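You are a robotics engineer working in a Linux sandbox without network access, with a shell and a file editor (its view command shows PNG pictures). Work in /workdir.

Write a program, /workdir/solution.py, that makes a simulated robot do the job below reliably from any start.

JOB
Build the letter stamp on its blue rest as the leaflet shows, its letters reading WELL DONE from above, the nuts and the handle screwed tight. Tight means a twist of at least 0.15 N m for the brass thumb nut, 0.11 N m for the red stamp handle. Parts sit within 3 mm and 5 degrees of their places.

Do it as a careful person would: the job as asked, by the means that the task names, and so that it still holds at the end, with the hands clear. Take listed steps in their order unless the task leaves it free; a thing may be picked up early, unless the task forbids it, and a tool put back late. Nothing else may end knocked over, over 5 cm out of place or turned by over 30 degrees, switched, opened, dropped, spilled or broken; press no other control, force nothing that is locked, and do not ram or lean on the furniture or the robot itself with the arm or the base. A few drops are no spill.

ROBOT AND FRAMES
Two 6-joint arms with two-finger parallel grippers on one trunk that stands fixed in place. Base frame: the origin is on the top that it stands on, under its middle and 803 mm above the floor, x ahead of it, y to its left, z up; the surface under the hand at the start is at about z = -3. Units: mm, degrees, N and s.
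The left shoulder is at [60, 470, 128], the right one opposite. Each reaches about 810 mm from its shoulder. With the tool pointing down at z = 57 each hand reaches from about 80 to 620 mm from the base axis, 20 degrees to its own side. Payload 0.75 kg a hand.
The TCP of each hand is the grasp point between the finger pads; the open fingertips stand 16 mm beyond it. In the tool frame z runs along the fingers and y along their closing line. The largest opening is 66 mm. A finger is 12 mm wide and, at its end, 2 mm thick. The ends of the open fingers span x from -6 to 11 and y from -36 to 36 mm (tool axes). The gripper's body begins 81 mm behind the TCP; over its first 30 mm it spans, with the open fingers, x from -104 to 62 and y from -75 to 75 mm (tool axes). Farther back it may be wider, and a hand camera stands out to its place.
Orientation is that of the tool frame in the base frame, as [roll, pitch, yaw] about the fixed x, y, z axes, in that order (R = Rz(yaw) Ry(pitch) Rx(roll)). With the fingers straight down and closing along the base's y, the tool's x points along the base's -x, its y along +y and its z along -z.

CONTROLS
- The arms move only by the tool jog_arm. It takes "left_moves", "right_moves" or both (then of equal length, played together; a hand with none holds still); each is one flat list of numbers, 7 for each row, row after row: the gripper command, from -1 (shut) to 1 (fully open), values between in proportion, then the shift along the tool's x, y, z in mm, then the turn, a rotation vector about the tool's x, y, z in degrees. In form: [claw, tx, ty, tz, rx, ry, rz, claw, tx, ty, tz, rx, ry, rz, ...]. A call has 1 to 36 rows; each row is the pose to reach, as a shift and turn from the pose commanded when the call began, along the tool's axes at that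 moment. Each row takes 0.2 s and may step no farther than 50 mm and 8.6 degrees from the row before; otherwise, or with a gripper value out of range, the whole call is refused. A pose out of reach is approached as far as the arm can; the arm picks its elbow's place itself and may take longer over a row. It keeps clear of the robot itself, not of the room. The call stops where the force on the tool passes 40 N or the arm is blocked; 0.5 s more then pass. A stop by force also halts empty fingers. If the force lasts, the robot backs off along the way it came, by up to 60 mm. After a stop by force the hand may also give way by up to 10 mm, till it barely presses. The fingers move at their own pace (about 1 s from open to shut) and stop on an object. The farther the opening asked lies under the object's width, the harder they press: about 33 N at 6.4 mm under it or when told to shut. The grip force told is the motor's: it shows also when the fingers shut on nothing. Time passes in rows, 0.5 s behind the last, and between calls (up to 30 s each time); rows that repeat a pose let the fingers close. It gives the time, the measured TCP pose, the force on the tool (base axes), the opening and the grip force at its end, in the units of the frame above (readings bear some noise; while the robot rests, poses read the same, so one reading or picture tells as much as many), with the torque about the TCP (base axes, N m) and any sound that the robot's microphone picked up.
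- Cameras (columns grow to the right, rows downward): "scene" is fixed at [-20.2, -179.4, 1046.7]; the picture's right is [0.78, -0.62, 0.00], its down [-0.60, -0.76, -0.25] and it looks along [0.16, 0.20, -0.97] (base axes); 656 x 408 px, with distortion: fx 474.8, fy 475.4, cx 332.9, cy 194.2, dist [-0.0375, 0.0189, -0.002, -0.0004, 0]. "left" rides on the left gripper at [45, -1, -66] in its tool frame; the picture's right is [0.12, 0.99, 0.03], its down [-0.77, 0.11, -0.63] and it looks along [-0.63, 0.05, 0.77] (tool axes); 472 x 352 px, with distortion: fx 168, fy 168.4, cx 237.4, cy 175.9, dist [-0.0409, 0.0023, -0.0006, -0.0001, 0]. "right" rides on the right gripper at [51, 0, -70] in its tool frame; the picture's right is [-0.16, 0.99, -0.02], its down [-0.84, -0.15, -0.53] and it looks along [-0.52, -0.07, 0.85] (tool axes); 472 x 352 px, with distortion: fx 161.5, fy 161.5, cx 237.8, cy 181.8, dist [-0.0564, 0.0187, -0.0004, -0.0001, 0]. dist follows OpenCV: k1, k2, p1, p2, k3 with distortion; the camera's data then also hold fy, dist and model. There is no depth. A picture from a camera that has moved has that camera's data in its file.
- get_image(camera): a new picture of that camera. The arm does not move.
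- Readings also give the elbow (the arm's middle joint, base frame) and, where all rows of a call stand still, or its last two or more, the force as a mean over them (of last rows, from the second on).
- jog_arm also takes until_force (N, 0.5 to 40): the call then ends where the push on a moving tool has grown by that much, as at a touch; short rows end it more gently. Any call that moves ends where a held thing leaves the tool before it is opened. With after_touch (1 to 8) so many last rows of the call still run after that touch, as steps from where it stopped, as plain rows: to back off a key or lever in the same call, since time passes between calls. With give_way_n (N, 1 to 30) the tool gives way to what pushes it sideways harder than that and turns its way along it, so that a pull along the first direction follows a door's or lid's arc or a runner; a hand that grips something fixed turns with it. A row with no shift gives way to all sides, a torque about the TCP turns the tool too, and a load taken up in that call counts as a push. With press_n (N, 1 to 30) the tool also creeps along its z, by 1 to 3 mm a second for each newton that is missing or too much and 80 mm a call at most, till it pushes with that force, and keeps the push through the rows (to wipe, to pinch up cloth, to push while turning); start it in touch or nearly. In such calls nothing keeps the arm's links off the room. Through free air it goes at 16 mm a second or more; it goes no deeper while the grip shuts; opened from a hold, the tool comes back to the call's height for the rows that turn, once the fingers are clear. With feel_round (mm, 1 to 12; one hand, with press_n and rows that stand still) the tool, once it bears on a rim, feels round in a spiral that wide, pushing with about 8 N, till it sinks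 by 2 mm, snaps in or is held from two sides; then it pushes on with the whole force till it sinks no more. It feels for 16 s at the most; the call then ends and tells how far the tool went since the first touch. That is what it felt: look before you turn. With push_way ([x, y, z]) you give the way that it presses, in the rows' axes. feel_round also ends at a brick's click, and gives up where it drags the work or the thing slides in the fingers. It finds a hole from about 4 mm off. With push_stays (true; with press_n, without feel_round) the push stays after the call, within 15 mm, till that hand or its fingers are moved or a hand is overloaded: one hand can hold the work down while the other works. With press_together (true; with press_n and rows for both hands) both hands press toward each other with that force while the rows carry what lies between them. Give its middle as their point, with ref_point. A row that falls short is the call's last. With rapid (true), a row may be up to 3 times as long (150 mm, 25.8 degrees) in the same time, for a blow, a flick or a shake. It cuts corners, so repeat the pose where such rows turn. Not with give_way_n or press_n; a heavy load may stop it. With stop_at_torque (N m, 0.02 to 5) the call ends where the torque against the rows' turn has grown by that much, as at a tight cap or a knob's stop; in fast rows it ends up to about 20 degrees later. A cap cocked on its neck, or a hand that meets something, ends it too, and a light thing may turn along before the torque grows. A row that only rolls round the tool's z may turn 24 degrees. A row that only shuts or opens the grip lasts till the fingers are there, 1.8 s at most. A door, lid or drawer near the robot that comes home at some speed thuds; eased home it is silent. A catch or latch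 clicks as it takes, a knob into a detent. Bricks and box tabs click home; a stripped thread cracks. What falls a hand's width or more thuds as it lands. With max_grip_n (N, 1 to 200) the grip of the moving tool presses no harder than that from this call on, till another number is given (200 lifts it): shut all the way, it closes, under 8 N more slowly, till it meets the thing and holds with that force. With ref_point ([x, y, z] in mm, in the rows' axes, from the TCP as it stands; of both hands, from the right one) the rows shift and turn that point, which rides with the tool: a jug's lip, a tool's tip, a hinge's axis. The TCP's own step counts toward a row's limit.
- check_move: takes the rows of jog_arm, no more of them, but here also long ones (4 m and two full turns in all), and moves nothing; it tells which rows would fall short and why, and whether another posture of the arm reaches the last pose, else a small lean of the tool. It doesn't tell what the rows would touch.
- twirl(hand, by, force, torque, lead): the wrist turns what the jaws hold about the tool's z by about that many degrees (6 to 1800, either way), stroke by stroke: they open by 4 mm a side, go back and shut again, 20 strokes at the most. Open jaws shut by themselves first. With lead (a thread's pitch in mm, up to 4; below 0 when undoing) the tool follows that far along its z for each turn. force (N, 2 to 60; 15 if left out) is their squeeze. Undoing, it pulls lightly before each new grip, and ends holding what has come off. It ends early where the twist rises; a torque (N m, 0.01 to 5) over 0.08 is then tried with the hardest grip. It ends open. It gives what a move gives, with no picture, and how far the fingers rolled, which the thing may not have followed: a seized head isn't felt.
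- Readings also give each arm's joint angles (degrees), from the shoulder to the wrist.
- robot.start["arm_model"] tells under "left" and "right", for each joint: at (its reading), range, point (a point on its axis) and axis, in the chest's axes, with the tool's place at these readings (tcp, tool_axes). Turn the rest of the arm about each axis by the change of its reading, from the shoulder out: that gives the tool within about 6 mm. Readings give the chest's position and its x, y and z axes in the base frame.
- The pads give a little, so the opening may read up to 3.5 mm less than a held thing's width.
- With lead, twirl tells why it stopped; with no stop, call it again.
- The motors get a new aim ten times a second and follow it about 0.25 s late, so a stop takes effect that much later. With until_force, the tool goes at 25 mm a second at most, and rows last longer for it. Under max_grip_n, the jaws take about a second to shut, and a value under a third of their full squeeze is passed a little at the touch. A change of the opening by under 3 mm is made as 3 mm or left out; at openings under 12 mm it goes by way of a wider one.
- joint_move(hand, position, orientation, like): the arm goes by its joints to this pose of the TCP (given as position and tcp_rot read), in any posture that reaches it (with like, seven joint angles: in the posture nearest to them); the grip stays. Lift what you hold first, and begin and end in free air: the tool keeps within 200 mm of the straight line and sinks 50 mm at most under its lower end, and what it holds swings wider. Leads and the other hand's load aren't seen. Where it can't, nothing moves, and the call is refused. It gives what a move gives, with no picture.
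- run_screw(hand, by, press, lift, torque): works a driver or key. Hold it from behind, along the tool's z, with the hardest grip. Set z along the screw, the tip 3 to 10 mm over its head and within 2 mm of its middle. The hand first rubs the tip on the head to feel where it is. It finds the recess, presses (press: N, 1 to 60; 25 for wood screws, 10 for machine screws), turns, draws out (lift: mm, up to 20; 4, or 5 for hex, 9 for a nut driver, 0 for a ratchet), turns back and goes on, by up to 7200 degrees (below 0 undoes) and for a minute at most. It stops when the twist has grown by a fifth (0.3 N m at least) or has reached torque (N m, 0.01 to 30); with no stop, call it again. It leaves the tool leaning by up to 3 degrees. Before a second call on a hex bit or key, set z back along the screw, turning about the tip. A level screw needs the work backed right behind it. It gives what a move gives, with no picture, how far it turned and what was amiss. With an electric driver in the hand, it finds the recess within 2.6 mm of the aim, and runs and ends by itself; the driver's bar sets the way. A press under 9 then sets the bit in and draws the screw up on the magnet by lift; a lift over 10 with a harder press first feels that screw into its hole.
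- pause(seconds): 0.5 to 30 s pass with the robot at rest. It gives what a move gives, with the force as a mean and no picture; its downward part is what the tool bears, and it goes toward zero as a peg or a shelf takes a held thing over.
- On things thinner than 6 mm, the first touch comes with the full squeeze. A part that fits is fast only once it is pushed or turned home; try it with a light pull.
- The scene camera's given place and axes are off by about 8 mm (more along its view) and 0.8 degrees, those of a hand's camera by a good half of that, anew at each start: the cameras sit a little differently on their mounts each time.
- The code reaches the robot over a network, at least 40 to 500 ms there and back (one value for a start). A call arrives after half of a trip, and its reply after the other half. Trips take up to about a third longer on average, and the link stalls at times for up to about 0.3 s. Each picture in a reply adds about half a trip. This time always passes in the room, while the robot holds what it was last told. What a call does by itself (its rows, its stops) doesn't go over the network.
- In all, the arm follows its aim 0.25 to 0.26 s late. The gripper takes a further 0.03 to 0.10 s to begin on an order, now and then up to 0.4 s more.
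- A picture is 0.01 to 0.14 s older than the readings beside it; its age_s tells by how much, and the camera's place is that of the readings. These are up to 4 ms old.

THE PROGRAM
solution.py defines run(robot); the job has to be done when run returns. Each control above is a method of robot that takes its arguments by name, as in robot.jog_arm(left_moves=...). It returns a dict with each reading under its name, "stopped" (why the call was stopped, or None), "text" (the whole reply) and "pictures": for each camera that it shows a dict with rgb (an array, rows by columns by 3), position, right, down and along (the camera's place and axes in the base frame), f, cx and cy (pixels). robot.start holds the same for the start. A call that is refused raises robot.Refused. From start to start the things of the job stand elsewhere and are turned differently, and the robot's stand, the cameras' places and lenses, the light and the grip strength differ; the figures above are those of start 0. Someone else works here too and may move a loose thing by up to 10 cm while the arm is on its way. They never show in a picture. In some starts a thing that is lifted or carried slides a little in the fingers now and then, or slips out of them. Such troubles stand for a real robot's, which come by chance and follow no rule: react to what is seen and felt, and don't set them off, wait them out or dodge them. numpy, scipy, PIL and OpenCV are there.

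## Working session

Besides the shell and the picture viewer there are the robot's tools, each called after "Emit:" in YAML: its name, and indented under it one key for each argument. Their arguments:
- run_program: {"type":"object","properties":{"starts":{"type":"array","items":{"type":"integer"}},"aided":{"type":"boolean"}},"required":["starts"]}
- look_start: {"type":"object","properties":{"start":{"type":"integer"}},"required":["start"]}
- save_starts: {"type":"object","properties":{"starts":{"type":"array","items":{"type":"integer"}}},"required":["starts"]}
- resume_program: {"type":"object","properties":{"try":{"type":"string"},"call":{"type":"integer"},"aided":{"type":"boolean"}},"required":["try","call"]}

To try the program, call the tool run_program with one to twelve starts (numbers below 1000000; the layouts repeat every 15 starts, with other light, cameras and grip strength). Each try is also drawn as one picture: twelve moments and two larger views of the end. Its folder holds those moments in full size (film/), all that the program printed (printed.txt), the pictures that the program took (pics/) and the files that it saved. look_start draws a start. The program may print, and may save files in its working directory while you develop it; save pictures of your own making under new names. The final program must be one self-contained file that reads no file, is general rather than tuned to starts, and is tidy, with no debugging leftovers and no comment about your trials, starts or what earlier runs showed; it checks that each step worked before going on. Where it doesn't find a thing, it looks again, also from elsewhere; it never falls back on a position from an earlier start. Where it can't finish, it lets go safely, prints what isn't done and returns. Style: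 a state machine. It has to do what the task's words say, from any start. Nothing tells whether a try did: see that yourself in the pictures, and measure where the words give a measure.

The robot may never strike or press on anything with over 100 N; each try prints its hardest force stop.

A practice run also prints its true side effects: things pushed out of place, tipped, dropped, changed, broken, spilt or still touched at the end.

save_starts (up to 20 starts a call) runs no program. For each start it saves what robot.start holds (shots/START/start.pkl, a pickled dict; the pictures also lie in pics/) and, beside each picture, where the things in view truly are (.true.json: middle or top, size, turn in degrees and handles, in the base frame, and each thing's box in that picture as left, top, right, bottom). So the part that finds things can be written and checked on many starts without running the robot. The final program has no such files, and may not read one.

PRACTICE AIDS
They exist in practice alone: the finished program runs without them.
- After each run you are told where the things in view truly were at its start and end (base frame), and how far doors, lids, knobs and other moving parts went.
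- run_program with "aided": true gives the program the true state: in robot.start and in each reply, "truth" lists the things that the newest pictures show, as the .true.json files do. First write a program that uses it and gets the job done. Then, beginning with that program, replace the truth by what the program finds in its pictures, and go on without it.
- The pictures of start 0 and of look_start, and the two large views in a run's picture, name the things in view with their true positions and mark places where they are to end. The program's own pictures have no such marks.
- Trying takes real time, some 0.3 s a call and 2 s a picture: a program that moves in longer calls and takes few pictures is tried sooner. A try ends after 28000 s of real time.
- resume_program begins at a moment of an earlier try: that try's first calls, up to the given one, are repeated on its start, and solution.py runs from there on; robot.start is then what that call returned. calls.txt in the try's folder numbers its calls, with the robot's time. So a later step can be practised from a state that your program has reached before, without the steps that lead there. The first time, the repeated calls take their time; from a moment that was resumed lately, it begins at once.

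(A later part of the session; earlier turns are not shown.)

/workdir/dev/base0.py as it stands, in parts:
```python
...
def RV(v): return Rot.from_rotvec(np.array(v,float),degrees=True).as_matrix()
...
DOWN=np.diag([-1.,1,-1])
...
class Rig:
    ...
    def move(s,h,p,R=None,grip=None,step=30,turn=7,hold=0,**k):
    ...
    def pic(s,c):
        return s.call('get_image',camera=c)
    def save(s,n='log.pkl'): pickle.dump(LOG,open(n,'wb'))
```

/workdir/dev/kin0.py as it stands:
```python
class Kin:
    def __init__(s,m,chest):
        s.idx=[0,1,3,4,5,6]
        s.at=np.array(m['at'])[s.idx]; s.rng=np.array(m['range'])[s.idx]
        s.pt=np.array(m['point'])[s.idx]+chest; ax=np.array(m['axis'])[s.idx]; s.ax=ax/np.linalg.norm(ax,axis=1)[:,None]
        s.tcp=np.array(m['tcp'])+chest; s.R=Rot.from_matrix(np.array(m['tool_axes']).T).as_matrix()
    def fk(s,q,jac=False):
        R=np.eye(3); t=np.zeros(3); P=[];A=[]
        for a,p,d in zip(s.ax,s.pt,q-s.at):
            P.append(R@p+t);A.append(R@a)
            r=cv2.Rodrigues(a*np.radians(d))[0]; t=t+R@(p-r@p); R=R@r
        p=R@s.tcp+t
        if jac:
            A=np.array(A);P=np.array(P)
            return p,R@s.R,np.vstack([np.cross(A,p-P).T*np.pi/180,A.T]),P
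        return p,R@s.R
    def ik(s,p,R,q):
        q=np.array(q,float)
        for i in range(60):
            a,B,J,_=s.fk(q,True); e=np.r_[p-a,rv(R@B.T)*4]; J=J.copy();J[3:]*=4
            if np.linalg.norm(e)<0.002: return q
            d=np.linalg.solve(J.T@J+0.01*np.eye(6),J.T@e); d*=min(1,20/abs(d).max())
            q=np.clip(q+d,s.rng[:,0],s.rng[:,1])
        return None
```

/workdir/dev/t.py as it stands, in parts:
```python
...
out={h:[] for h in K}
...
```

```bash
cd /workdir; python3 - <<'E'
import pickle,numpy as np
np.set_printoptions(suppress=True,precision=2,linewidth=300)
o=pickle.load(open('runs/008_start3/out.pkl','rb'))
f=lambda v,k=1:' '.join('%3d'%round(x*k) for x in v)
for x in o:
    a=0
    print('y%.2f rz%.1f'%(x[0][-1][1],x[0][-1][5]),'q',f(x[3][a],10),'p',f((x[5][a]@x[2][a])[:3],10),'F',f(x[4][a][:3],10),'M',f(x[4][a][3:],100))
print(np.abs([x[6] for x in o]).max(0))
E
```

```text
y0.00 rz0.0 q   1   4   8   1   3   1 p -29  45 -70 F -15  55  -1 M   7   5   5
y0.00 rz0.0 q   1   4   8   1   3   1 p -29  45 -70 F -11  45   2 M   6   6   1
y0.00 rz0.0 q   1   4   8   1   3   1 p -29  45 -70 F -16  47   1 M   8   8   4
y0.00 rz0.0 q   1   4   8   1   3   1 p -29  45 -70 F -22  43  10 M   9   3   2
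y0.00 rz0.0 q   1   4   8   1   3   1 p -29  44 -70 F -22  52   0 M   9   5   3
y0.25 rz0.0 q   1   4   8   1   3   1 p -29  44 -70 F -16  42  -3 M  10   6   1
y0.50 rz0.0 q   1   4   8   1   3   1 p -28  43 -70 F -10  20   4 M  12   3  -2
y0.75 rz0.0 q   1   4   8   1   3   1 p -28  43 -70 F  -6  35  12 M  15   5   0
y1.00 rz0.0 q   1   4   8   1   3   1 p -28  43 -70 F  -6  23   5 M   7   7   6
y1.25 rz0.0 q   1   4   8   1   3   1 p -28  43 -70 F -15  22   5 M   6   7   2
y1.50 rz0.0 q   1   4   8   1   2   1 p -27  40 -70 F  -4  -9  11 M  11   5  -1
y1.75 rz0.0 q   1   4   8   1   2   1 p -27  40 -70 F  -1  -9   5 M  12   3   1
y2.00 rz0.0 q   1   4   8   1   2   1 p -27  40 -70 F  -1  -3   4 M  14   6   4
y2.25 rz0.0 q   1   4   8   1   2   1 p -27  40 -70 F  -3  -6   2 M  11   9   0
y2.50 rz0.0 q   1   4   8   1   2   1 p -27  40 -70 F   2   1  -3 M   9   6   3
y2.75 rz0.0 q   1   4   8   1   2   1 p -27  40 -70 F  -5   4   2 M  12   7   0
y3.00 rz0.0 q   1   4   8   1   2   1 p -27  40 -70 F   1   1   6 M  11   9  -2
y2.75 rz0.0 q   1   4   8   1   2   1 p -27  40 -70 F -13   7   5 M  10   6  -1
y2.50 rz0.0 q   1   4   8   1   2   1 p -27  40 -70 F   0  -4  12 M  11   6   4
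y2.25 rz0.0 q   1   4   8   1   2   1 p -27  40 -71 F  -2   4  13 M  10   7   1
y2.00 rz0.0 q   1   4   8   1   2   1 p -27  40 -71 F   2  -1  15 M  10   4  -1
y1.75 rz0.0 q   1   4   8   1   2   1 p -27  40 -71 F -15   4  18 M  14   7   3
y1.50 rz0.0 q   1   4   8   1   2   1 p -27  40 -71 F  -5   4  14 M  12   8   2
y1.25 rz0.0 q   1   4   8   1   2   1 p -27  40 -71 F  -2   7  11 M   8   3   2
y1.00 rz0.0 q   1   4   8   1   2   1 p -27  40 -71 F  -6   0   0 M   8   2   2
y0.75 rz0.0 q   1   4   8   1   2   1 p -25  38 -72 F  -5  33   0 M   5   5  -6
y0.50 rz0.0 q   1   4   7   1   2   1 p -24  37 -70 F -19  40  -2 M  -9   2   1
y0.25 rz0.0 q   1   4   7   1   2   1 p -24  37 -70 F -15  43  -3 M  -7   4   3
y0.00 rz0.0 q   1   4   7   1   2   1 p -24  37 -70 F  -7  54  -6 M  -2   2   4
y0.00 rz0.1 q   1   4   7   1   2   1 p -24  37 -70 F -11  37   9 M  -4   4   3
y0.00 rz0.2 q   1   4   7   1   2   1 p -24  37 -70 F -16  50  -1 M   1  -2   1
y0.00 rz0.3 q   1   4   7   1   2   1 p -24  37 -70 F -21  41   9 M  -2   0   0
y0.00 rz0.4 q   1   6   4   0   2   4 p -18  25 -69 F -11  58 -10 M  -7   1   1
y0.00 rz0.5 q   1   6   4   0   2   4 p -18  25 -69 F -19  49  -4 M -12   1   2
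y0.00 rz0.6 q   1   6   4   0   2   4 p -18  25 -69 F  -1  22   6 M  -2   1   0
y0.00 rz0.7 q   1   6   4   0   2   4 p -18  25 -69 F  -8  14   5 M  -1   1   4
y0.00 rz0.8 q   1   6   4   0   2   4 p -18  25 -69 F   4  28   2 M  -1   2   0
y0.00 rz0.9 q   1   6   4  -1   2   8 p -14  26 -69 F   1  10   7 M   2   3   1
y0.00 rz1.0 q   1   6   4  -1   2   8 p -14  26 -69 F   0   4  -3 M   2   3  -3
y0.00 rz1.1 q   1   6   4  -1   2   8 p -14  25 -69 F  -3   3   5 M  11   9  -2
y0.00 rz1.2 q   1   6   4   0   2   9 p -17  24 -69 F -17  31   1 M  -1  -4  -2
y0.00 rz1.1 q   1   6   4   0   2   9 p -17  24 -69 F  -6  28  -4 M   3  -5  -1
y0.00 rz1.0 q   1   6   4   0   2   9 p -17  24 -69 F  -6  32   3 M   2  -3   1
y0.00 rz0.9 q   1   6   4  -1   2   9 p -14  25 -69 F   0  15   6 M  -1   5  -3
y0.00 rz0.8 q   1   6   4  -1   2   9 p -14  25 -69 F   4  26  -5 M   1  -1   1
y0.00 rz0.7 q   1   6   4  -1   2   9 p -14  25 -69 F  -8  22 -10 M   6   0   0
y0.00 rz0.6 q   1   6   4  -1   2   9 p -14  25 -69 F   4  12   5 M   4   4  -1
y0.00 rz0.5 q   1   6   4  -1   2   9 p -14  25 -69 F  -9   8  -1 M   2   1   1
y0.00 rz0.4 q   1   6   4   0   2   3 p -18  24 -69 F  -7  33   0 M  -8  -6   2
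y0.00 rz0.3 q   1   6   4   0   2   3 p -18  24 -69 F -20  27  -7 M  -6  -5  -1
y0.00 rz0.2 q   1   6   4   0   2   3 p -18  24 -69 F -12  26  10 M  -6  -3   1
y0.00 rz0.1 q   1   6   4  -1   2   3 p -14  25 -69 F  11  -9   7 M   8  10  -2
y0.00 rz0.0 q   1   6   4  -1   2   3 p -14  25 -69 F  -1  20   2 M  -4   4   1
y0.00 rz0.0 q   1   6   4  -1   2   3 p -14  25 -70 F  -5  22   0 M   1   4  -1
y0.25 rz0.0 q   1   6   4  -1   2   3 p -15  26 -70 F   0  16  13 M   1   5   2
y0.50 rz0.0 q   1   6   4  -1   2   3 p -15  26 -70 F  -7  17   3 M   5   3   0
y0.75 rz0.0 q   1   6   4  -1   2   3 p -15  26 -70 F  -4  13   6 M   6   5   2
y1.00 rz0.0 q   1   6   4  -1   2   3 p -14  26 -70 F   8  22  -6 M  -3   2   0
y1.25 rz0.0 q   1   6   4  -1   2   3 p -15  27 -70 F   9 -22   9 M   5   4   2
y1.50 rz0.0 q   1   6   4  -1   2   3 p -15  26 -70 F  -5 -19   9 M  12   5   2
y1.25 rz0.0 q   1   6   4  -1   2   3 p -14  26 -70 F   0 -14   4 M  12   6   1
y1.00 rz0.0 q   1   6   4  -1   2   3 p -14  25 -70 F   2 -21   7 M   8  10   1
y0.75 rz0.0 q   1   6   4  -1   2   3 p -14  25 -70 F  -1  12   6 M   0   5   1
y0.50 rz0.0 q   1   6   4  -1   2   3 p -14  25 -70 F  -3  13   5 M   4   4  -2
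y0.25 rz0.0 q   1   6   4  -1   2   3 p -14  25 -70 F  -2  10   5 M   5   5   1
y0.00 rz0.0 q   1   6   4  -1   2   3 p -14  25 -70 F   6  12   3 M   5   4  -1
y0.00 rz0.0 q   1   6   4   0   2   1 p -16  25 -70 F -11  24   7 M  -6  -6   0
y0.25 rz0.0 q   1   6   4   0   2  -1 p -18  24 -70 F  -7  37   0 M -11  -6  -1
y0.50 rz0.0 q   1   6   4  -1   2   4 p -13  26 -72 F   1  30  -1 M   2   6   0
y0.75 rz0.0 q   1   6   4  -1   2   1 p -14  26 -72 F   7  -6  23 M  10   5   0
y1.00 rz0.0 q   1   6   4  -1   2   4 p -13  26 -72 F   0  14   5 M   5   7   0
y1.25 rz0.0 q   1   6   4  -2   2   5 p -12  26 -72 F   5 -16  14 M   6   8   3
y1.50 rz0.0 q   1   6   4  -1   2   2 p -13  26 -72 F  10 -19   8 M  14   8  -2
y1.25 rz0.0 q   1   6   4  -2   2   5 p -13  26 -72 F  10 -16  17 M  12   6   1
y1.00 rz0.0 q   1   6   4  -2   2   3 p -12  26 -72 F   3 -17   9 M   6   6   0
y0.75 rz0.0 q   1   6   4  -1   2   1 p -13  26 -72 F  -5  16  -2 M   4   3   2
y0.50 rz0.0 q   1   6   4   0   2   0 p -15  25 -72 F -15  32  -5 M  -7  -6  -1
y0.25 rz0.0 q   1   6   4   0   2   1 p -15  24 -72 F -14  64  -1 M -10  -5   0
y0.00 rz0.0 q   1   6   4  -2   2   1 p -10  26 -72 F  -8  26   7 M   2   2   2
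[[0.4 0.1 0.1]
 [0.4 0.3 0.1]]
```

```bash
cd /workdir; P=runs/005_start0/pics; python3 - <<'E'
import cv2,numpy as np
P='/workdir/runs/005_start0/pics/'
def c(f,x,y,w,h,z):
    im=cv2.imread(P+f)[y:y+h,x:x+w].astype(float)
    im=cv2.resize((255*np.clip(im/130,0,1)**0.6).astype(np.uint8),None,fx=z,fy=z,interpolation=cv2.INTER_CUBIC)
    for u in range((x+19)//20*20,x+w,20): cv2.putText(im,str(u),(int((u-x+.5)*z),10),0,.35,(0,0,255)); cv2.line(im,(int((u-x+.5)*z),0),(int((u-x+.5)*z),16),(0,0,255))
    for u in range((y+19)//20*20,y+h,20): cv2.putText(im,str(u),(0,int((u-y+.5)*z)),0,.35,(0,0,255)); cv2.line(im,(0,int((u-y+.5)*z)),(22,int((u-y+.5)*z)),(0,0,255))
    return im
cv2.imwrite('/workdir/v/a.png',np.hstack([c('003_left.png',272,110,200,240,3),c('010_left.png',130,110,200,240,3),c('013_left.png',200,115,66,120,6)]))
import pickle
L=pickle.load(open('/workdir/runs/005_start0/log.pkl','rb'))
print([(k.get('left_moves',[0])[0],r['left_width'],r['left_grasp_force']) for n,k,r in L[:12] if n=='jog_arm'])
E
```

```text
[(0, 66.0, 0.2), (1.0, 66.0, 0.1), (0.4, 46.0, 0.0), (-0.2, 26.0, 0.1), (-0.5, 16.8, 0.0), (-1.0, 0.0, 25.9)]
```

View /workdir/v/a.png

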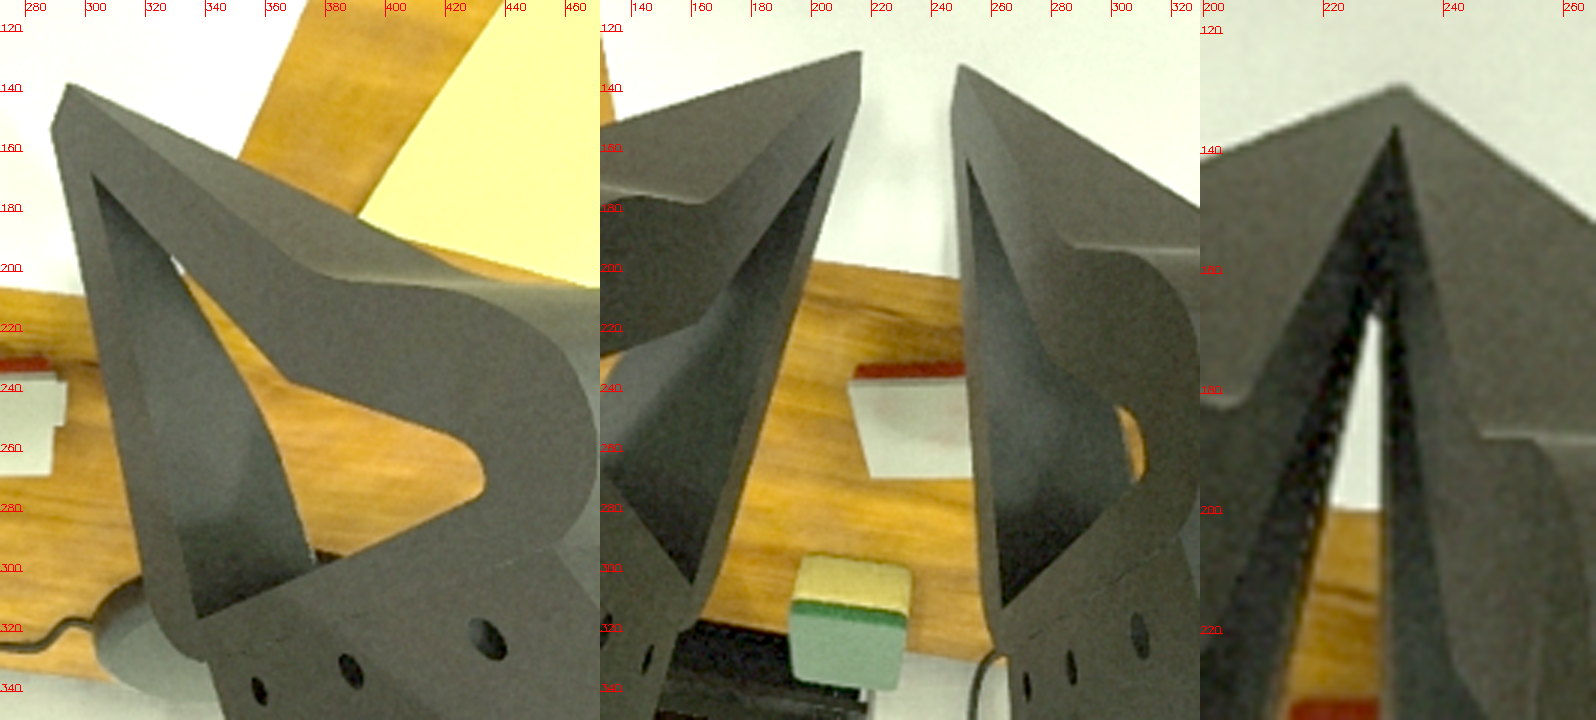

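```bash
cd /workdir; cat dev/base0.py dev/kin0.py > solution.py; cat >> solution.py <<'E'
def run(robot):
    import io,contextlib
    g=Rig(robot)
    K={h:Kin(robot.start['arm_model'][h],np.array([0,0,128.])) for h in('left','right')}
    def ok(h,p,R):
        q=K[h].ik(np.array(p,float),R,np.array(g.last[h+'_joint angles'])[K[h].idx]); return q is not None and q[2]>20
    def go(h,p,R,pic=True,**k):
        if not ok(h,p,R): print('skip',h,p); return
        with contextlib.redirect_stdout(io.StringIO()): r=g.move(h,p,R,hold=k.pop('hold',1),**k)
        x=[(a,r[a]) for a in r if 'reach' in a or 'stopped (' in a]
        if x: print(x); raise SystemExit
        if pic: g.pic(h)
    def tilt(yaw,t=0): return RV([0,0,yaw])@RV([0,-t,0])@DOWN
    T={t['name']:t for t in robot.start['truth']}
    def at(t,dx,dy,z):
        y=(t['yaw']+180)%180-90; return np.r_[t['centre'][:2],0]+RV([0,0,y])@[dx,dy,z],y
    rest,frame=T['blue stamp rest'],T['white letter frame']
    b=np.mean([t['centre'] for t in robot.start['truth'] if 'block' in t['name']],0)
    try:
        go('right',[300,-330,120],tilt(0,-5))
        go('right',[310,-330,80],tilt(0,-5),grip=-.4,hold=4)
        go('left',[280,300,120],tilt(0,-5))
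        go('left',[280,300,80],tilt(0,-5),grip=-.4,hold=4)
        g.pic('scene')
        g.grip={'left':1,'right':1}
        for t,dx,dy,z,yw,tl in((frame,85,0,140,0,0),(frame,20,0,95,0,0),(frame,10,15,100,90,0),(frame,70,10,90,90,10),(rest,60,0,110,10,0),(rest,45,0,60,0,0),(rest,15,0,65,90,0)):
            p,y=at(t,dx,dy,z); go('right',p,tilt(y+yw,tl))
        go('right',[300,-330,150],tilt(0),False)
        for dx,dy,z,yw,tl in((70,0,130,0,0),(45,0,75,0,0),(10,-30,75,-90,0)):
            go('left',np.r_[b[:2],0]+[dx,dy,z],tilt(yw,tl))
        for t,dx,dy,z,yw,tl in((rest,60,0,100,-10,0),(rest,15,0,65,-90,0)):
            p,y=at(t,dx,dy,z); go('left',p,tilt(y+yw,tl))
    except SystemExit: pass
    finally:
        g.save()
E
```

```text
(no output)
```

Emit:
run_program:
  starts: [1,2,3,4,5,6,7,8,9,12,13,14]
  aided: true

```text
start 1: the program ran to its end; ended at 53 s after 34 calls; force stops 0; side effects: none; picture: runs/009_start1/film.png
truly, at the start (base frame, mm): blue stamp rest middle [217.0, -26.0, 7.0], turned -96.0 degrees; white letter frame middle [77.0, -248.0, 33.0], turned 101.0 degrees; red letter block middle [88.0, 172.0, 18.0], turned 8.0 degrees; yellow letter block middle [85.0, 210.0, 18.0], turned 95.0 degrees; green letter block middle [37.0, 206.0, 18.0], turned 95.0 degrees; green letter block middle [82.0, 249.0, 18.0], turned -173.0 degrees; blue letter block middle [78.0, 288.0, 18.0], turned 95.0 degrees; orange letter block middle [30.0, 283.0, 18.0], turned 95.0 degrees; purple letter block middle [92.0, 133.0, 18.0], turned 179.0 degrees; yellow letter block middle [43.0, 129.0, 18.0], turned 178.0 degrees; brown back plate middle [156.0, -233.0, 22.0], turned 101.0 degrees; brass thumb nut middle [5.0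, -203.0, 10.0], turned 5.0 degrees; brass thumb nut middle [27.0, -317.0, 10.0], turned 67.0 degrees; red stamp handle middle [21.0, -272.0, 25.0], turned 81.0 degrees; red ink pad lid middle [446.0, 346.0, 9.0], turned to -0.0 degrees (shut 0.0, open 178.0); desk lamp middle [456.0, 589.0, 224.0], turned -86.0 degrees
truly, at the end (base frame, mm): blue stamp rest middle [217.0, -26.0, 7.0], turned -96.0 degrees; white letter frame middle [77.0, -248.0, 33.0], turned 101.0 degrees; red letter block middle [88.0, 172.0, 18.0], turned 8.0 degrees; yellow letter block middle [85.0, 210.0, 18.0], turned 95.0 degrees; green letter block middle [37.0, 206.0, 18.0], turned 95.0 degrees; green letter block middle [82.0, 249.0, 18.0], turned -173.0 degrees; blue letter block middle [78.0, 288.0, 18.0], turned 95.0 degrees; orange letter block middle [30.0, 283.0, 18.0], turned 95.0 degrees; purple letter block middle [92.0, 133.0, 18.0], turned 179.0 degrees; yellow letter block middle [43.0, 129.0, 18.0], turned 178.0 degrees; brown back plate middle [156.0, -233.0, 22.0], turned 101.0 degrees; brass thumb nut middle [5.0, -203.0, 10.0], turned 5.0 degrees; brass thumb nut middle [27.0, -317.0, 10.0], turned 67.0 degrees; red stamp handle middle [21.0, -272.0, 25.0], turned 81.0 degrees; stamped sheet middle [347.0, -344.0, -3.0], its own corners [[244.0, -243.0, -1.0], [250.0, -456.0, -3.0], [454.0, -448.0, 0.0], [443.0, -233.0, -3.0]], 100% lying open; violet ink pad lid middle [340.0, -520.0, 9.0], turned to -0.0 degrees (shut 0.0, open 178.0)
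truly, parts that move: red ink pad lid turns from 0 (shut) to 178 (open) degrees: -0 at the start, -0 to -0 on the way, -0 at the end; violet ink pad lid turns from 0 (shut) to 178 (open) degrees: -0 at the start, -0 to -0 on the way, -0 at the end

start 2: the program ran to its end; ended at 48 s after 34 calls; force stops 0; side effects: none; picture: runs/009_start2/film.png
truly, at the start (base frame, mm): blue stamp rest middle [155.0, -11.0, 9.0], turned -80.0 degrees; white letter frame middle [108.0, -255.0, 33.0], turned 86.0 degrees; red letter block middle [132.0, 178.0, 19.0], turned -93.0 degrees; yellow letter block middle [82.0, 289.0, 19.0], turned 89.0 degrees; green letter block middle [86.0, 139.0, 19.0], turned -4.0 degrees; green letter block middle [131.0, 216.0, 19.0], turned -94.0 degrees; blue letter block middle [129.0, 291.0, 19.0], turned 92.0 degrees; orange letter block middle [130.0, 253.0, 19.0], turned -83.0 degrees; purple letter block middle [84.0, 214.0, 19.0], turned -87.0 degrees; yellow letter block middle [133.0, 141.0, 19.0], turned 179.0 degrees; brown back plate middle [194.0, -262.0, 23.0], turned 82.0 degrees; brass thumb nut middle [52.0, -195.0, 12.0], turned -77.0 degrees; brass thumb nut middle [46.0, -321.0, 12.0], turned 143.0 degrees; red stamp handle middle [48.0, -251.0, 26.0], turned 4.0 degrees; cream stamp middle [376.0, -520.0, 17.0], turned 81.0 degrees; cream stamp cap middle [376.0, -520.0, 3.0], turned 81.0 degrees
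truly, at the end (base frame, mm): blue stamp rest middle [155.0, -11.0, 9.0], turned -80.0 degrees; white letter frame middle [108.0, -255.0, 33.0], turned 86.0 degrees; red letter block middle [132.0, 178.0, 19.0], turned -93.0 degrees; yellow letter block middle [82.0, 289.0, 19.0], turned 89.0 degrees; green letter block middle [86.0, 139.0, 19.0], turned -4.0 degrees; green letter block middle [131.0, 216.0, 19.0], turned -94.0 degrees; blue letter block middle [129.0, 291.0, 19.0], turned 92.0 degrees; orange letter block middle [130.0, 253.0, 19.0], turned -83.0 degrees; purple letter block middle [84.0, 214.0, 19.0], turned -87.0 degrees; yellow letter block middle [133.0, 141.0, 19.0], turned 179.0 degrees; brown back plate middle [194.0, -262.0, 23.0], turned 82.0 degrees; brass thumb nut middle [52.0, -195.0, 12.0], turned -77.0 degrees; brass thumb nut middle [46.0, -321.0, 12.0], turned 143.0 degrees; red stamp handle middle [48.0, -251.0, 26.0], turned 4.0 degrees; stamped sheet middle [336.0, -346.0, -2.0], its own corners [[233.0, -245.0, 1.0], [239.0, -457.0, -2.0], [443.0, -449.0, 2.0], [432.0, -235.0, -2.0]], 100% lying open; pink letter block middle [85.0, 177.0, 19.0], turned -88.0 degrees
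truly, parts that move: red ink pad lid turns from 0 (shut) to 178 (open) degrees: -0 at the start, -0 to -0 on the way, -0 at the end

start 3: the program ran to its end; ended at 46 s after 34 calls; force stops 0; side effects: none; picture: runs/009_start3/film.png
truly, at the start (base frame, mm): blue stamp rest middle [169.0, -11.0, 9.0], turned -92.0 degrees; white letter frame middle [104.0, -245.0, 35.0], turned 84.0 degrees; red letter block middle [123.0, 175.0, 20.0], turned 99.0 degrees; yellow letter block middle [59.0, 286.0, 20.0], turned -171.0 degrees; green letter block middle [128.0, 136.0, 20.0], turned 102.0 degrees; green letter block middle [118.0, 214.0, 20.0], turned -77.0 degrees; blue letter block middle [79.0, 130.0, 20.0], turned -85.0 degrees; orange letter block middle [113.0, 253.0, 20.0], turned -179.0 degrees; purple letter block middle [108.0, 292.0, 20.0], turned 8.0 degrees; yellow letter block middle [69.0, 208.0, 20.0], turned 1.0 degrees; brown back plate middle [182.0, -260.0, 24.0], turned 91.0 degrees; brass thumb nut middle [48.0, -183.0, 12.0], turned 116.0 degrees; brass thumb nut middle [37.0, -308.0, 12.0], turned 144.0 degrees; red stamp handle middle [17.0, -251.0, 27.0], turned 155.0 degrees; cream stamp middle [411.0, -510.0, 17.0], turned 53.0 degrees; cream stamp cap middle [411.0, -510.0, 3.0], turned 53.0 degrees
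truly, at the end (base frame, mm): blue stamp rest middle [169.0, -11.0, 9.0], turned -92.0 degrees; white letter frame middle [104.0, -245.0, 35.0], turned 84.0 degrees; red letter block middle [123.0, 175.0, 20.0], turned 99.0 degrees; yellow letter block middle [59.0, 286.0, 20.0], turned -171.0 degrees; green letter block middle [128.0, 136.0, 20.0], turned 102.0 degrees; green letter block middle [118.0, 214.0, 20.0], turned -77.0 degrees; blue letter block middle [79.0, 130.0, 20.0], turned -85.0 degrees; orange letter block middle [113.0, 253.0, 20.0], turned -179.0 degrees; purple letter block middle [108.0, 292.0, 20.0], turned 8.0 degrees; yellow letter block middle [69.0, 208.0, 20.0], turned 1.0 degrees; brown back plate middle [182.0, -260.0, 24.0], turned 91.0 degrees; brass thumb nut middle [48.0, -183.0, 12.0], turned 116.0 degrees; brass thumb nut middle [37.0, -308.0, 12.0], turned 144.0 degrees; red stamp handle middle [17.0, -251.0, 27.0], turned 155.0 degrees; stamped sheet middle [347.0, -343.0, -2.0], its own corners [[244.0, -241.0, 0.0], [249.0, -454.0, -2.0], [453.0, -447.0, 1.0], [444.0, -232.0, -2.0]], 100% lying open; pink letter block middle [74.0, 169.0, 20.0], turned -82.0 degrees
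truly, parts that move: red ink pad lid turns from 0 (shut) to 178 (open) degrees: -0 at the start, -0 to -0 on the way, -0 at the end

start 4: the program ran to its end; ended at 52 s after 34 calls; force stops 0; side effects: none; picture: runs/009_start4/film.png
truly, at the start (base frame, mm): blue stamp rest middle [143.0, 28.0, 1.0], turned -103.0 degrees; white letter frame middle [89.0, -247.0, 26.0], turned 100.0 degrees; red letter block middle [84.0, 323.0, 11.0], turned -93.0 degrees; yellow letter block middle [40.0, 245.0, 11.0], turned 0.0 degrees; green letter block middle [92.0, 171.0, 11.0], turned -179.0 degrees; green letter block middle [86.0, 285.0, 11.0], turned 93.0 degrees; blue letter block middle [88.0, 247.0, 11.0], turned -3.0 degrees; orange letter block middle [37.0, 321.0, 11.0], turned -173.0 degrees; purple letter block middle [90.0, 209.0, 11.0], turned 96.0 degrees; yellow letter block middle [44.0, 169.0, 11.0], turned -85.0 degrees; brown back plate middle [183.0, -229.0, 16.0], turned -88.0 degrees; brass thumb nut middle [12.0, -223.0, 4.0], turned 142.0 degrees; brass thumb nut middle [32.0, -316.0, 4.0], turned -5.0 degrees; red stamp handle middle [34.0, -265.0, 19.0], turned -174.0 degrees; cream stamp middle [389.0, -520.0, 10.0], turned 104.0 degrees; cream stamp cap middle [389.0, -520.0, -4.0], turned 104.0 degrees
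truly, at the end (base frame, mm): blue stamp rest middle [143.0, 28.0, 1.0], turned -103.0 degrees; white letter frame middle [89.0, -247.0, 26.0], turned 100.0 degrees; red letter block middle [84.0, 323.0, 11.0], turned -93.0 degrees; yellow letter block middle [40.0, 245.0, 11.0], turned 0.0 degrees; green letter block middle [92.0, 171.0, 11.0], turned -179.0 degrees; green letter block middle [86.0, 285.0, 11.0], turned 93.0 degrees; blue letter block middle [88.0, 247.0, 11.0], turned -3.0 degrees; orange letter block middle [37.0, 321.0, 11.0], turned -173.0 degrees; purple letter block middle [90.0, 209.0, 11.0], turned 96.0 degrees; yellow letter block middle [44.0, 169.0, 11.0], turned -85.0 degrees; brown back plate middle [183.0, -229.0, 16.0], turned -88.0 degrees; brass thumb nut middle [12.0, -223.0, 4.0], turned 142.0 degrees; brass thumb nut middle [32.0, -316.0, 4.0], turned -5.0 degrees; red stamp handle middle [34.0, -265.0, 19.0], turned -174.0 degrees; stamped sheet middle [335.0, -344.0, -9.0], its own corners [[234.0, -240.0, -7.0], [235.0, -453.0, -9.0], [439.0, -450.0, -6.0], [434.0, -235.0, -9.0]], 100% lying open; pink letter block middle [42.0, 207.0, 11.0], turned -87.0 degrees
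truly, parts that move: red ink pad lid turns from 0 (shut) to 178 (open) degrees: -0 at the start, -0 to -0 on the way, -0 at the end

start 5: the program ran to its end; ended at 47 s after 34 calls; force stops 0; side effects: none; picture: runs/009_start5/film.png
truly, at the start (base frame, mm): blue stamp rest middle [157.0, -57.0, 8.0], turned -99.0 degrees; white letter frame middle [74.0, -257.0, 34.0], turned 90.0 degrees; red letter block middle [95.0, 230.0, 19.0], turned 89.0 degrees; yellow letter block middle [89.0, 110.0, 19.0], turned -9.0 degrees; green letter block middle [39.0, 113.0, 19.0], turned 87.0 degrees; green letter block middle [91.0, 150.0, 19.0], turned -88.0 degrees; blue letter block middle [43.0, 193.0, 19.0], turned -9.0 degrees; orange letter block middle [48.0, 273.0, 19.0], turned 175.0 degrees; purple letter block middle [93.0, 190.0, 19.0], turned 0.0 degrees; yellow letter block middle [98.0, 270.0, 19.0], turned 177.0 degrees; brown back plate middle [156.0, -267.0, 23.0], turned 100.0 degrees; brass thumb nut middle [-2.0, -199.0, 11.0], turned -157.0 degrees; brass thumb nut middle [-1.0, -319.0, 11.0], turned -112.0 degrees; red stamp handle middle [-2.0, -259.0, 27.0], turned -37.0 degrees; letter stamp leaflet middle [488.0, -52.0, 123.0], turned -84.0 degrees; blank white sheet middle [308.0, 299.0, -3.0], its own corners [[228.0, 399.0, -1.0], [240.0, 190.0, 0.0], [387.0, 198.0, -3.0], [376.0, 408.0, -3.0]], 100% lying open
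truly, at the end (base frame, mm): blue stamp rest middle [157.0, -57.0, 8.0], turned -99.0 degrees; white letter frame middle [74.0, -257.0, 34.0], turned 90.0 degrees; red letter block middle [95.0, 230.0, 19.0], turned 89.0 degrees; yellow letter block middle [89.0, 110.0, 19.0], turned -9.0 degrees; green letter block middle [39.0, 113.0, 19.0], turned 87.0 degrees; green letter block middle [91.0, 150.0, 19.0], turned -88.0 degrees; blue letter block middle [43.0, 193.0, 19.0], turned -9.0 degrees; orange letter block middle [48.0, 273.0, 19.0], turned 175.0 degrees; purple letter block middle [93.0, 190.0, 19.0], turned 0.0 degrees; yellow letter block middle [98.0, 270.0, 19.0], turned 177.0 degrees; brown back plate middle [156.0, -267.0, 23.0], turned 100.0 degrees; brass thumb nut middle [-2.0, -199.0, 11.0], turned -157.0 degrees; brass thumb nut middle [-1.0, -319.0, 11.0], turned -112.0 degrees; red stamp handle middle [-2.0, -259.0, 27.0], turned -37.0 degrees; stamped sheet middle [327.0, -375.0, -3.0], its own corners [[231.0, -267.0, -1.0], [222.0, -479.0, -3.0], [427.0, -485.0, 0.0], [430.0, -270.0, -3.0]], 100% lying open; stamp parts board middle [78.0, -258.0, 6.0], turned -89.0 degrees
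truly, parts that move: red ink pad lid turns from 0 (shut) to 178 (open) degrees: -0 at the start, -0 to -0 on the way, -0 at the end

start 6: the program ran to its end; ended at 43 s after 34 calls; force stops 0; side effects: none; picture: runs/009_start6/film.png
truly, at the start (base frame, mm): blue stamp rest middle [185.0, -26.0, 5.0], turned -104.0 degrees; white letter frame middle [86.0, -262.0, 29.0], turned 94.0 degrees; red letter block middle [83.0, 224.0, 15.0], turned -65.0 degrees; yellow letter block middle [112.0, 154.0, 15.0], turned 23.0 degrees; green letter block middle [54.0, 171.0, 15.0], turned 115.0 degrees; green letter block middle [26.0, 241.0, 15.0], turned 112.0 degrees; blue letter block middle [126.0, 120.0, 15.0], turned 117.0 degrees; orange letter block middle [98.0, 189.0, 15.0], turned 28.0 degrees; purple letter block middle [83.0, 102.0, 15.0], turned 118.0 degrees; yellow letter block middle [69.0, 258.0, 15.0], turned -63.0 degrees; brown back plate middle [163.0, -263.0, 19.0], turned -84.0 degrees; brass thumb nut middle [31.0, -216.0, 8.0], turned -120.0 degrees; brass thumb nut middle [37.0, -327.0, 8.0], turned 102.0 degrees; red stamp handle middle [30.0, -258.0, 22.0], turned -129.0 degrees; letter stamp leaflet middle [492.0, -29.0, 117.0], turned -93.0 degrees; blank white sheet middle [280.0, 322.0, -5.0], its own corners [[198.0, 421.0, -3.0], [215.0, 212.0, -2.0], [362.0, 224.0, -6.0], [345.0, 433.0, -6.0]], 100% lying open
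truly, at the end (base frame, mm): blue stamp rest middle [185.0, -26.0, 5.0], turned -104.0 degrees; white letter frame middle [86.0, -262.0, 29.0], turned 94.0 degrees; red letter block middle [83.0, 224.0, 15.0], turned -65.0 degrees; yellow letter block middle [112.0, 154.0, 15.0], turned 23.0 degrees; green letter block middle [54.0, 171.0, 15.0], turned 115.0 degrees; green letter block middle [26.0, 241.0, 15.0], turned 112.0 degrees; blue letter block middle [126.0, 120.0, 15.0], turned 117.0 degrees; orange letter block middle [98.0, 189.0, 15.0], turned 28.0 degrees; purple letter block middle [83.0, 102.0, 15.0], turned 118.0 degrees; yellow letter block middle [69.0, 258.0, 15.0], turned -63.0 degrees; brown back plate middle [163.0, -263.0, 19.0], turned -84.0 degrees; brass thumb nut middle [31.0, -216.0, 8.0], turned -120.0 degrees; brass thumb nut middle [37.0, -327.0, 8.0], turned 102.0 degrees; red stamp handle middle [30.0, -258.0, 22.0], turned -129.0 degrees; stamped sheet middle [316.0, -350.0, -5.0], its own corners [[217.0, -245.0, -3.0], [215.0, -457.0, -6.0], [419.0, -458.0, -2.0], [417.0, -243.0, -6.0]], 100% lying open; pink letter block middle [69.0, 137.0, 15.0], turned -68.0 degrees
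truly, parts that move: red ink pad lid turns from 0 (shut) to 178 (open) degrees: -0 at the start, -0 to -0 on the way, -0 at the end

start 7: the program ran to its end; ended at 42 s after 34 calls; force stops 0; side effects: none; picture: runs/009_start7/film.png
truly, at the start (base frame, mm): blue stamp rest middle [198.0, 14.0, 2.0], turned -101.0 degrees; white letter frame middle [60.0, -261.0, 27.0], turned 88.0 degrees; red letter block middle [137.0, 302.0, 13.0], turned -176.0 degrees; yellow letter block middle [88.0, 229.0, 13.0], turned -6.0 degrees; green letter block middle [85.0, 155.0, 13.0], turned -177.0 degrees; green letter block middle [91.0, 303.0, 13.0], turned -92.0 degrees; blue letter block middle [134.0, 227.0, 13.0], turned 174.0 degrees; orange letter block middle [133.0, 190.0, 13.0], turned -2.0 degrees; purple letter block middle [131.0, 153.0, 13.0], turned -94.0 degrees; yellow letter block middle [136.0, 264.0, 13.0], turned -178.0 degrees; brown back plate middle [140.0, -258.0, 17.0], turned 84.0 degrees; brass thumb nut middle [10.0, -188.0, 6.0], turned 36.0 degrees; brass thumb nut middle [6.0, -286.0, 6.0], turned 53.0 degrees; red stamp handle middle [4.0, -244.0, 20.0], turned 74.0 degrees; cream stamp middle [416.0, -525.0, 11.0], turned 34.0 degrees; cream stamp cap middle [416.0, -525.0, -3.0], turned 34.0 degrees
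truly, at the end (base frame, mm): blue stamp rest middle [198.0, 14.0, 2.0], turned -101.0 degrees; white letter frame middle [60.0, -261.0, 27.0], turned 88.0 degrees; red letter block middle [137.0, 302.0, 13.0], turned -176.0 degrees; yellow letter block middle [88.0, 229.0, 13.0], turned -6.0 degrees; green letter block middle [85.0, 155.0, 13.0], turned -177.0 degrees; green letter block middle [91.0, 303.0, 13.0], turned -92.0 degrees; blue letter block middle [134.0, 227.0, 13.0], turned 174.0 degrees; orange letter block middle [133.0, 190.0, 13.0], turned -2.0 degrees; purple letter block middle [131.0, 153.0, 13.0], turned -94.0 degrees; yellow letter block middle [136.0, 264.0, 13.0], turned -178.0 degrees; brown back plate middle [140.0, -258.0, 17.0], turned 84.0 degrees; brass thumb nut middle [10.0, -188.0, 6.0], turned 36.0 degrees; brass thumb nut middle [6.0, -286.0, 6.0], turned 53.0 degrees; red stamp handle middle [4.0, -244.0, 20.0], turned 74.0 degrees; stamped sheet middle [315.0, -336.0, -8.0], its own corners [[221.0, -225.0, -5.0], [208.0, -437.0, -8.0], [412.0, -448.0, -4.0], [421.0, -234.0, -8.0]], 100% lying open; pink letter block middle [86.0, 192.0, 13.0], turned -92.0 degrees
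truly, parts that move: violet ink pad lid turns from 0 (shut) to 178 (open) degrees: -0 at the start, -0 to -0 on the way, -0 at the end

start 8: the program ran to its end; ended at 44 s after 34 calls; force stops 0; side effects: none; picture: runs/009_start8/film.png
truly, at the start (base frame, mm): blue stamp rest middle [190.0, 16.0, 4.0], turned -70.0 degrees; white letter frame middle [69.0, -238.0, 28.0], turned 105.0 degrees; red letter block middle [16.0, 183.0, 14.0], turned 85.0 degrees; yellow letter block middle [75.0, 327.0, 14.0], turned -6.0 degrees; green letter block middle [72.0, 290.0, 14.0], turned 177.0 degrees; green letter block middle [62.0, 179.0, 14.0], turned -10.0 degrees; blue letter block middle [69.0, 253.0, 14.0], turned 85.0 degrees; orange letter block middle [65.0, 216.0, 14.0], turned -179.0 degrees; purple letter block middle [29.0, 331.0, 14.0], turned -2.0 degrees; yellow letter block middle [23.0, 257.0, 14.0], turned -9.0 degrees; brown back plate middle [141.0, -213.0, 18.0], turned 107.0 degrees; brass thumb nut middle [-3.0, -200.0, 7.0], turned 52.0 degrees; brass thumb nut middle [36.0, -317.0, 7.0], turned -167.0 degrees; red stamp handle middle [12.0, -254.0, 21.0], turned -16.0 degrees; pink stamp middle [398.0, -571.0, 13.0], turned -69.0 degrees; cream stamp middle [367.0, -576.0, 13.0], turned 117.0 degrees
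truly, at the end (base frame, mm): blue stamp rest middle [190.0, 16.0, 4.0], turned -70.0 degrees; white letter frame middle [69.0, -238.0, 28.0], turned 105.0 degrees; red letter block middle [16.0, 183.0, 14.0], turned 85.0 degrees; yellow letter block middle [75.0, 327.0, 14.0], turned -6.0 degrees; green letter block middle [72.0, 290.0, 14.0], turned 177.0 degrees; green letter block middle [62.0, 179.0, 14.0], turned -10.0 degrees; blue letter block middle [69.0, 253.0, 14.0], turned 85.0 degrees; orange letter block middle [65.0, 216.0, 14.0], turned -179.0 degrees; purple letter block middle [29.0, 331.0, 14.0], turned -2.0 degrees; yellow letter block middle [23.0, 257.0, 14.0], turned -9.0 degrees; brown back plate middle [141.0, -213.0, 18.0], turned 107.0 degrees; brass thumb nut middle [-3.0, -200.0, 7.0], turned 52.0 degrees; brass thumb nut middle [36.0, -317.0, 7.0], turned -167.0 degrees; red stamp handle middle [12.0, -254.0, 21.0], turned -16.0 degrees; stamped sheet middle [316.0, -332.0, -6.0], its own corners [[218.0, -226.0, -4.0], [213.0, -438.0, -6.0], [418.0, -440.0, -3.0], [417.0, -225.0, -6.0]], 100% lying open; pink letter block middle [19.0, 220.0, 14.0], turned -95.0 degrees
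truly, parts that move: red ink pad lid turns from 0 (shut) to 178 (open) degrees: -0 at the start, -0 to -0 on the way, -0 at the end

start 9: the program ran to its end; ended at 55 s after 34 calls; force stops 0; side effects: none; picture: runs/009_start9/film.png
truly, at the start (base frame, mm): blue stamp rest middle [170.0, -49.0, 10.0], turned -92.0 degrees; white letter frame middle [82.0, -245.0, 35.0], turned 80.0 degrees; red letter block middle [161.0, 95.0, 20.0], turned 178.0 degrees; yellow letter block middle [111.0, 248.0, 20.0], turned 91.0 degrees; green letter block middle [159.0, 248.0, 20.0], turned 91.0 degrees; green letter block middle [160.0, 171.0, 20.0], turned -94.0 degrees; blue letter block middle [112.0, 171.0, 20.0], turned 84.0 degrees; orange letter block middle [160.0, 210.0, 20.0], turned -175.0 degrees; purple letter block middle [113.0, 94.0, 20.0], turned 91.0 degrees; yellow letter block middle [161.0, 133.0, 20.0], turned 6.0 degrees; brown back plate middle [168.0, -261.0, 25.0], turned 78.0 degrees; brass thumb nut middle [20.0, -173.0, 13.0], turned 138.0 degrees; brass thumb nut middle [-5.0, -286.0, 13.0], turned -5.0 degrees; red stamp handle middle [8.0, -229.0, 28.0], turned -96.0 degrees; letter stamp leaflet middle [542.0, 33.0, 122.0], turned -97.0 degrees; blank white sheet middle [306.0, 307.0, -1.0], its own corners [[230.0, 411.0, 2.0], [234.0, 201.0, 3.0], [382.0, 203.0, -1.0], [378.0, 413.0, -1.0]], 100% lying open
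truly, at the end (base frame, mm): blue stamp rest middle [170.0, -49.0, 10.0], turned -92.0 degrees; white letter frame middle [82.0, -245.0, 35.0], turned 80.0 degrees; red letter block middle [161.0, 95.0, 20.0], turned 178.0 degrees; yellow letter block middle [111.0, 248.0, 20.0], turned 91.0 degrees; green letter block middle [159.0, 248.0, 20.0], turned 91.0 degrees; green letter block middle [160.0, 171.0, 20.0], turned -94.0 degrees; blue letter block middle [112.0, 171.0, 20.0], turned 84.0 degrees; orange letter block middle [160.0, 210.0, 20.0], turned -175.0 degrees; purple letter block middle [113.0, 94.0, 20.0], turned 91.0 degrees; yellow letter block middle [161.0, 133.0, 20.0], turned 6.0 degrees; brown back plate middle [168.0, -261.0, 25.0], turned 78.0 degrees; brass thumb nut middle [20.0, -173.0, 13.0], turned 138.0 degrees; brass thumb nut middle [-5.0, -286.0, 13.0], turned -5.0 degrees; red stamp handle middle [8.0, -229.0, 28.0], turned -96.0 degrees; stamped sheet middle [299.0, -366.0, -1.0], its own corners [[207.0, -255.0, 2.0], [191.0, -467.0, -1.0], [395.0, -480.0, 3.0], [407.0, -266.0, -1.0]], 100% lying open; pink letter block middle [112.0, 132.0, 20.0], turned -89.0 degrees
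truly, parts that move: violet ink pad lid turns from 0 (shut) to 178 (open) degrees: -0 at the start, -0 to -0 on the way, -0 at the end; red ink pad lid turns from 0 (shut) to 178 (open) degrees: -0 at the start, -0 to -0 on the way, -0 at the end

start 12: the program ran to its end; ended at 45 s after 34 calls; force stops 0; side effects: none; picture: runs/009_start12/film.png
truly, at the start (base frame, mm): blue stamp rest middle [195.0, -54.0, 10.0], turned -98.0 degrees; white letter frame middle [64.0, -262.0, 35.0], turned 104.0 degrees; red letter block middle [129.0, 203.0, 21.0], turned -80.0 degrees; yellow letter block middle [76.0, 276.0, 21.0], turned 95.0 degrees; green letter block middle [131.0, 165.0, 21.0], turned 94.0 degrees; green letter block middle [86.0, 124.0, 21.0], turned 10.0 degrees; blue letter block middle [126.0, 241.0, 21.0], turned 100.0 degrees; orange letter block middle [124.0, 279.0, 21.0], turned 94.0 degrees; purple letter block middle [81.0, 200.0, 21.0], turned 97.0 degrees; yellow letter block middle [133.0, 127.0, 21.0], turned 9.0 degrees; brown back plate middle [143.0, -259.0, 25.0], turned 99.0 degrees; brass thumb nut middle [-5.0, -213.0, 13.0], turned 0.0 degrees; brass thumb nut middle [11.0, -327.0, 13.0], turned -51.0 degrees; red stamp handle middle [3.0, -270.0, 28.0], turned 87.0 degrees; red ink pad lid middle [509.0, 266.0, 12.0], turned to -0.0 degrees (shut 0.0, open 178.0); blank white sheet middle [332.0, 292.0, 0.0], its own corners [[262.0, 399.0, 2.0], [255.0, 189.0, 3.0], [403.0, 185.0, 0.0], [410.0, 395.0, 0.0]], 100% lying open
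truly, at the end (base frame, mm): blue stamp rest middle [195.0, -54.0, 10.0], turned -98.0 degrees; white letter frame middle [64.0, -262.0, 35.0], turned 104.0 degrees; red letter block middle [129.0, 203.0, 21.0], turned -80.0 degrees; yellow letter block middle [76.0, 276.0, 21.0], turned 95.0 degrees; green letter block middle [131.0, 165.0, 21.0], turned 94.0 degrees; green letter block middle [86.0, 124.0, 21.0], turned 10.0 degrees; blue letter block middle [126.0, 241.0, 21.0], turned 100.0 degrees; orange letter block middle [124.0, 279.0, 21.0], turned 94.0 degrees; purple letter block middle [81.0, 200.0, 21.0], turned 97.0 degrees; yellow letter block middle [133.0, 127.0, 21.0], turned 9.0 degrees; brown back plate middle [143.0, -259.0, 25.0], turned 99.0 degrees; brass thumb nut middle [-5.0, -213.0, 13.0], turned 0.0 degrees; brass thumb nut middle [11.0, -327.0, 13.0], turned -51.0 degrees; red stamp handle middle [3.0, -270.0, 28.0], turned 87.0 degrees; stamped sheet middle [294.0, -381.0, 0.0], its own corners [[208.0, -265.0, 2.0], [181.0, -476.0, 0.0], [385.0, -499.0, 3.0], [406.0, -285.0, 0.0]], 100% lying open; pink letter block middle [83.0, 162.0, 21.0], turned -86.0 degrees
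truly, parts that move: red ink pad lid turns from 0 (shut) to 178 (open) degrees: -0 at the start, -0 to -0 on the way, -0 at the end

start 13: the program ran to its end; ended at 45 s after 34 calls; force stops 0; side effects: none; picture: runs/009_start13/film.png
truly, at the start (base frame, mm): blue stamp rest middle [202.0, -59.0, 2.0], turned -103.0 degrees; white letter frame middle [58.0, -262.0, 28.0], turned 81.0 degrees; red letter block middle [146.0, 236.0, 12.0], turned -6.0 degrees; yellow letter block middle [106.0, 285.0, 12.0], turned 78.0 degrees; green letter block middle [129.0, 159.0, 12.0], turned -107.0 degrees; green letter block middle [89.0, 208.0, 12.0], turned 174.0 degrees; blue letter block middle [137.0, 197.0, 12.0], turned -19.0 degrees; orange letter block middle [72.0, 131.0, 12.0], turned 78.0 degrees; purple letter block middle [154.0, 275.0, 12.0], turned -103.0 degrees; yellow letter block middle [121.0, 120.0, 12.0], turned 164.0 degrees; brown back plate middle [144.0, -272.0, 17.0], turned 92.0 degrees; brass thumb nut middle [5.0, -191.0, 5.0], turned 68.0 degrees; brass thumb nut middle [-3.0, -309.0, 5.0], turned -102.0 degrees; red stamp handle middle [1.0, -250.0, 20.0], turned 171.0 degrees; letter stamp leaflet middle [512.0, -9.0, 116.0], turned -99.0 degrees; red ink pad lid middle [462.0, 304.0, 2.0], turned to -0.0 degrees (shut 0.0, open 178.0)
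truly, at the end (base frame, mm): blue stamp rest middle [202.0, -59.0, 2.0], turned -103.0 degrees; white letter frame middle [58.0, -262.0, 28.0], turned 81.0 degrees; red letter block middle [146.0, 236.0, 12.0], turned -6.0 degrees; yellow letter block middle [106.0, 285.0, 12.0], turned 78.0 degrees; green letter block middle [129.0, 159.0, 12.0], turned -107.0 degrees; green letter block middle [89.0, 208.0, 12.0], turned 174.0 degrees; blue letter block middle [137.0, 197.0, 12.0], turned -19.0 degrees; orange letter block middle [72.0, 131.0, 12.0], turned 78.0 degrees; purple letter block middle [154.0, 275.0, 12.0], turned -103.0 degrees; yellow letter block middle [121.0, 120.0, 12.0], turned 164.0 degrees; brown back plate middle [144.0, -272.0, 17.0], turned 92.0 degrees; brass thumb nut middle [5.0, -191.0, 5.0], turned 68.0 degrees; brass thumb nut middle [-3.0, -309.0, 5.0], turned -102.0 degrees; red stamp handle middle [1.0, -250.0, 20.0], turned 171.0 degrees; stamped sheet middle [296.0, -389.0, -9.0], its own corners [[205.0, -277.0, -7.0], [187.0, -488.0, -9.0], [391.0, -503.0, -6.0], [404.0, -289.0, -9.0]], 100% lying open; stamp parts board middle [80.0, -255.0, 0.0], turned -94.0 degrees
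truly, parts that move: red ink pad lid turns from 0 (shut) to 178 (open) degrees: -0 at the start, -0 to -0 on the way, -0 at the end

start 14: the program ran to its end; ended at 52 s after 34 calls; force stops 0; side effects: none; picture: runs/009_start14/film.png
truly, at the start (base frame, mm): blue stamp rest middle [102.0, -15.0, 6.0], turned -90.0 degrees; white letter frame middle [77.0, -281.0, 31.0], turned 71.0 degrees; red letter block middle [122.0, 167.0, 16.0], turned -4.0 degrees; yellow letter block middle [72.0, 133.0, 16.0], turned -1.0 degrees; green letter block middle [84.0, 283.0, 16.0], turned -3.0 degrees; green letter block middle [131.0, 280.0, 16.0], turned -1.0 degrees; blue letter block middle [120.0, 129.0, 16.0], turned -95.0 degrees; orange letter block middle [78.0, 208.0, 16.0], turned 88.0 degrees; purple letter block middle [125.0, 204.0, 16.0], turned 86.0 degrees; yellow letter block middle [129.0, 242.0, 16.0], turned -2.0 degrees; brown back plate middle [166.0, -296.0, 20.0], turned 84.0 degrees; brass thumb nut middle [5.0, -301.0, 9.0], turned 129.0 degrees; red stamp handle middle [25.0, -248.0, 23.0], turned -78.0 degrees; letter stamp leaflet middle [476.0, -9.0, 120.0], turned -83.0 degrees; blank white sheet middle [290.0, 305.0, -5.0], its own corners [[209.0, 405.0, -2.0], [224.0, 195.0, -1.0], [371.0, 206.0, -5.0], [356.0, 415.0, -5.0]], 100% lying open; pink letter block middle [75.0, 170.0, 16.0], turned -94.0 degrees
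truly, at the end (base frame, mm): blue stamp rest middle [102.0, -15.0, 6.0], turned -90.0 degrees; white letter frame middle [77.0, -281.0, 31.0], turned 71.0 degrees; red letter block middle [122.0, 167.0, 16.0], turned -4.0 degrees; yellow letter block middle [72.0, 133.0, 16.0], turned -1.0 degrees; green letter block middle [84.0, 283.0, 16.0], turned -3.0 degrees; green letter block middle [131.0, 280.0, 16.0], turned -1.0 degrees; blue letter block middle [120.0, 129.0, 16.0], turned -95.0 degrees; orange letter block middle [78.0, 208.0, 16.0], turned 88.0 degrees; purple letter block middle [125.0, 204.0, 16.0], turned 86.0 degrees; yellow letter block middle [129.0, 242.0, 16.0], turned -2.0 degrees; brown back plate middle [166.0, -296.0, 20.0], turned 84.0 degrees; brass thumb nut middle [45.0, -195.0, 9.0], turned -94.0 degrees; brass thumb nut middle [5.0, -301.0, 9.0], turned 129.0 degrees; red stamp handle middle [25.0, -248.0, 23.0], turned -78.0 degrees; stamped sheet middle [320.0, -368.0, -5.0], its own corners [[222.0, -262.0, -2.0], [218.0, -474.0, -5.0], [422.0, -476.0, -1.0], [422.0, -261.0, -5.0]], 100% lying open; pink letter block middle [75.0, 170.0, 16.0], turned -94.0 degrees
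truly, parts that move: red ink pad lid turns from 0 (shut) to 178 (open) degrees: -0 at the start, -0 to -0 on the way, -0 at the end
```

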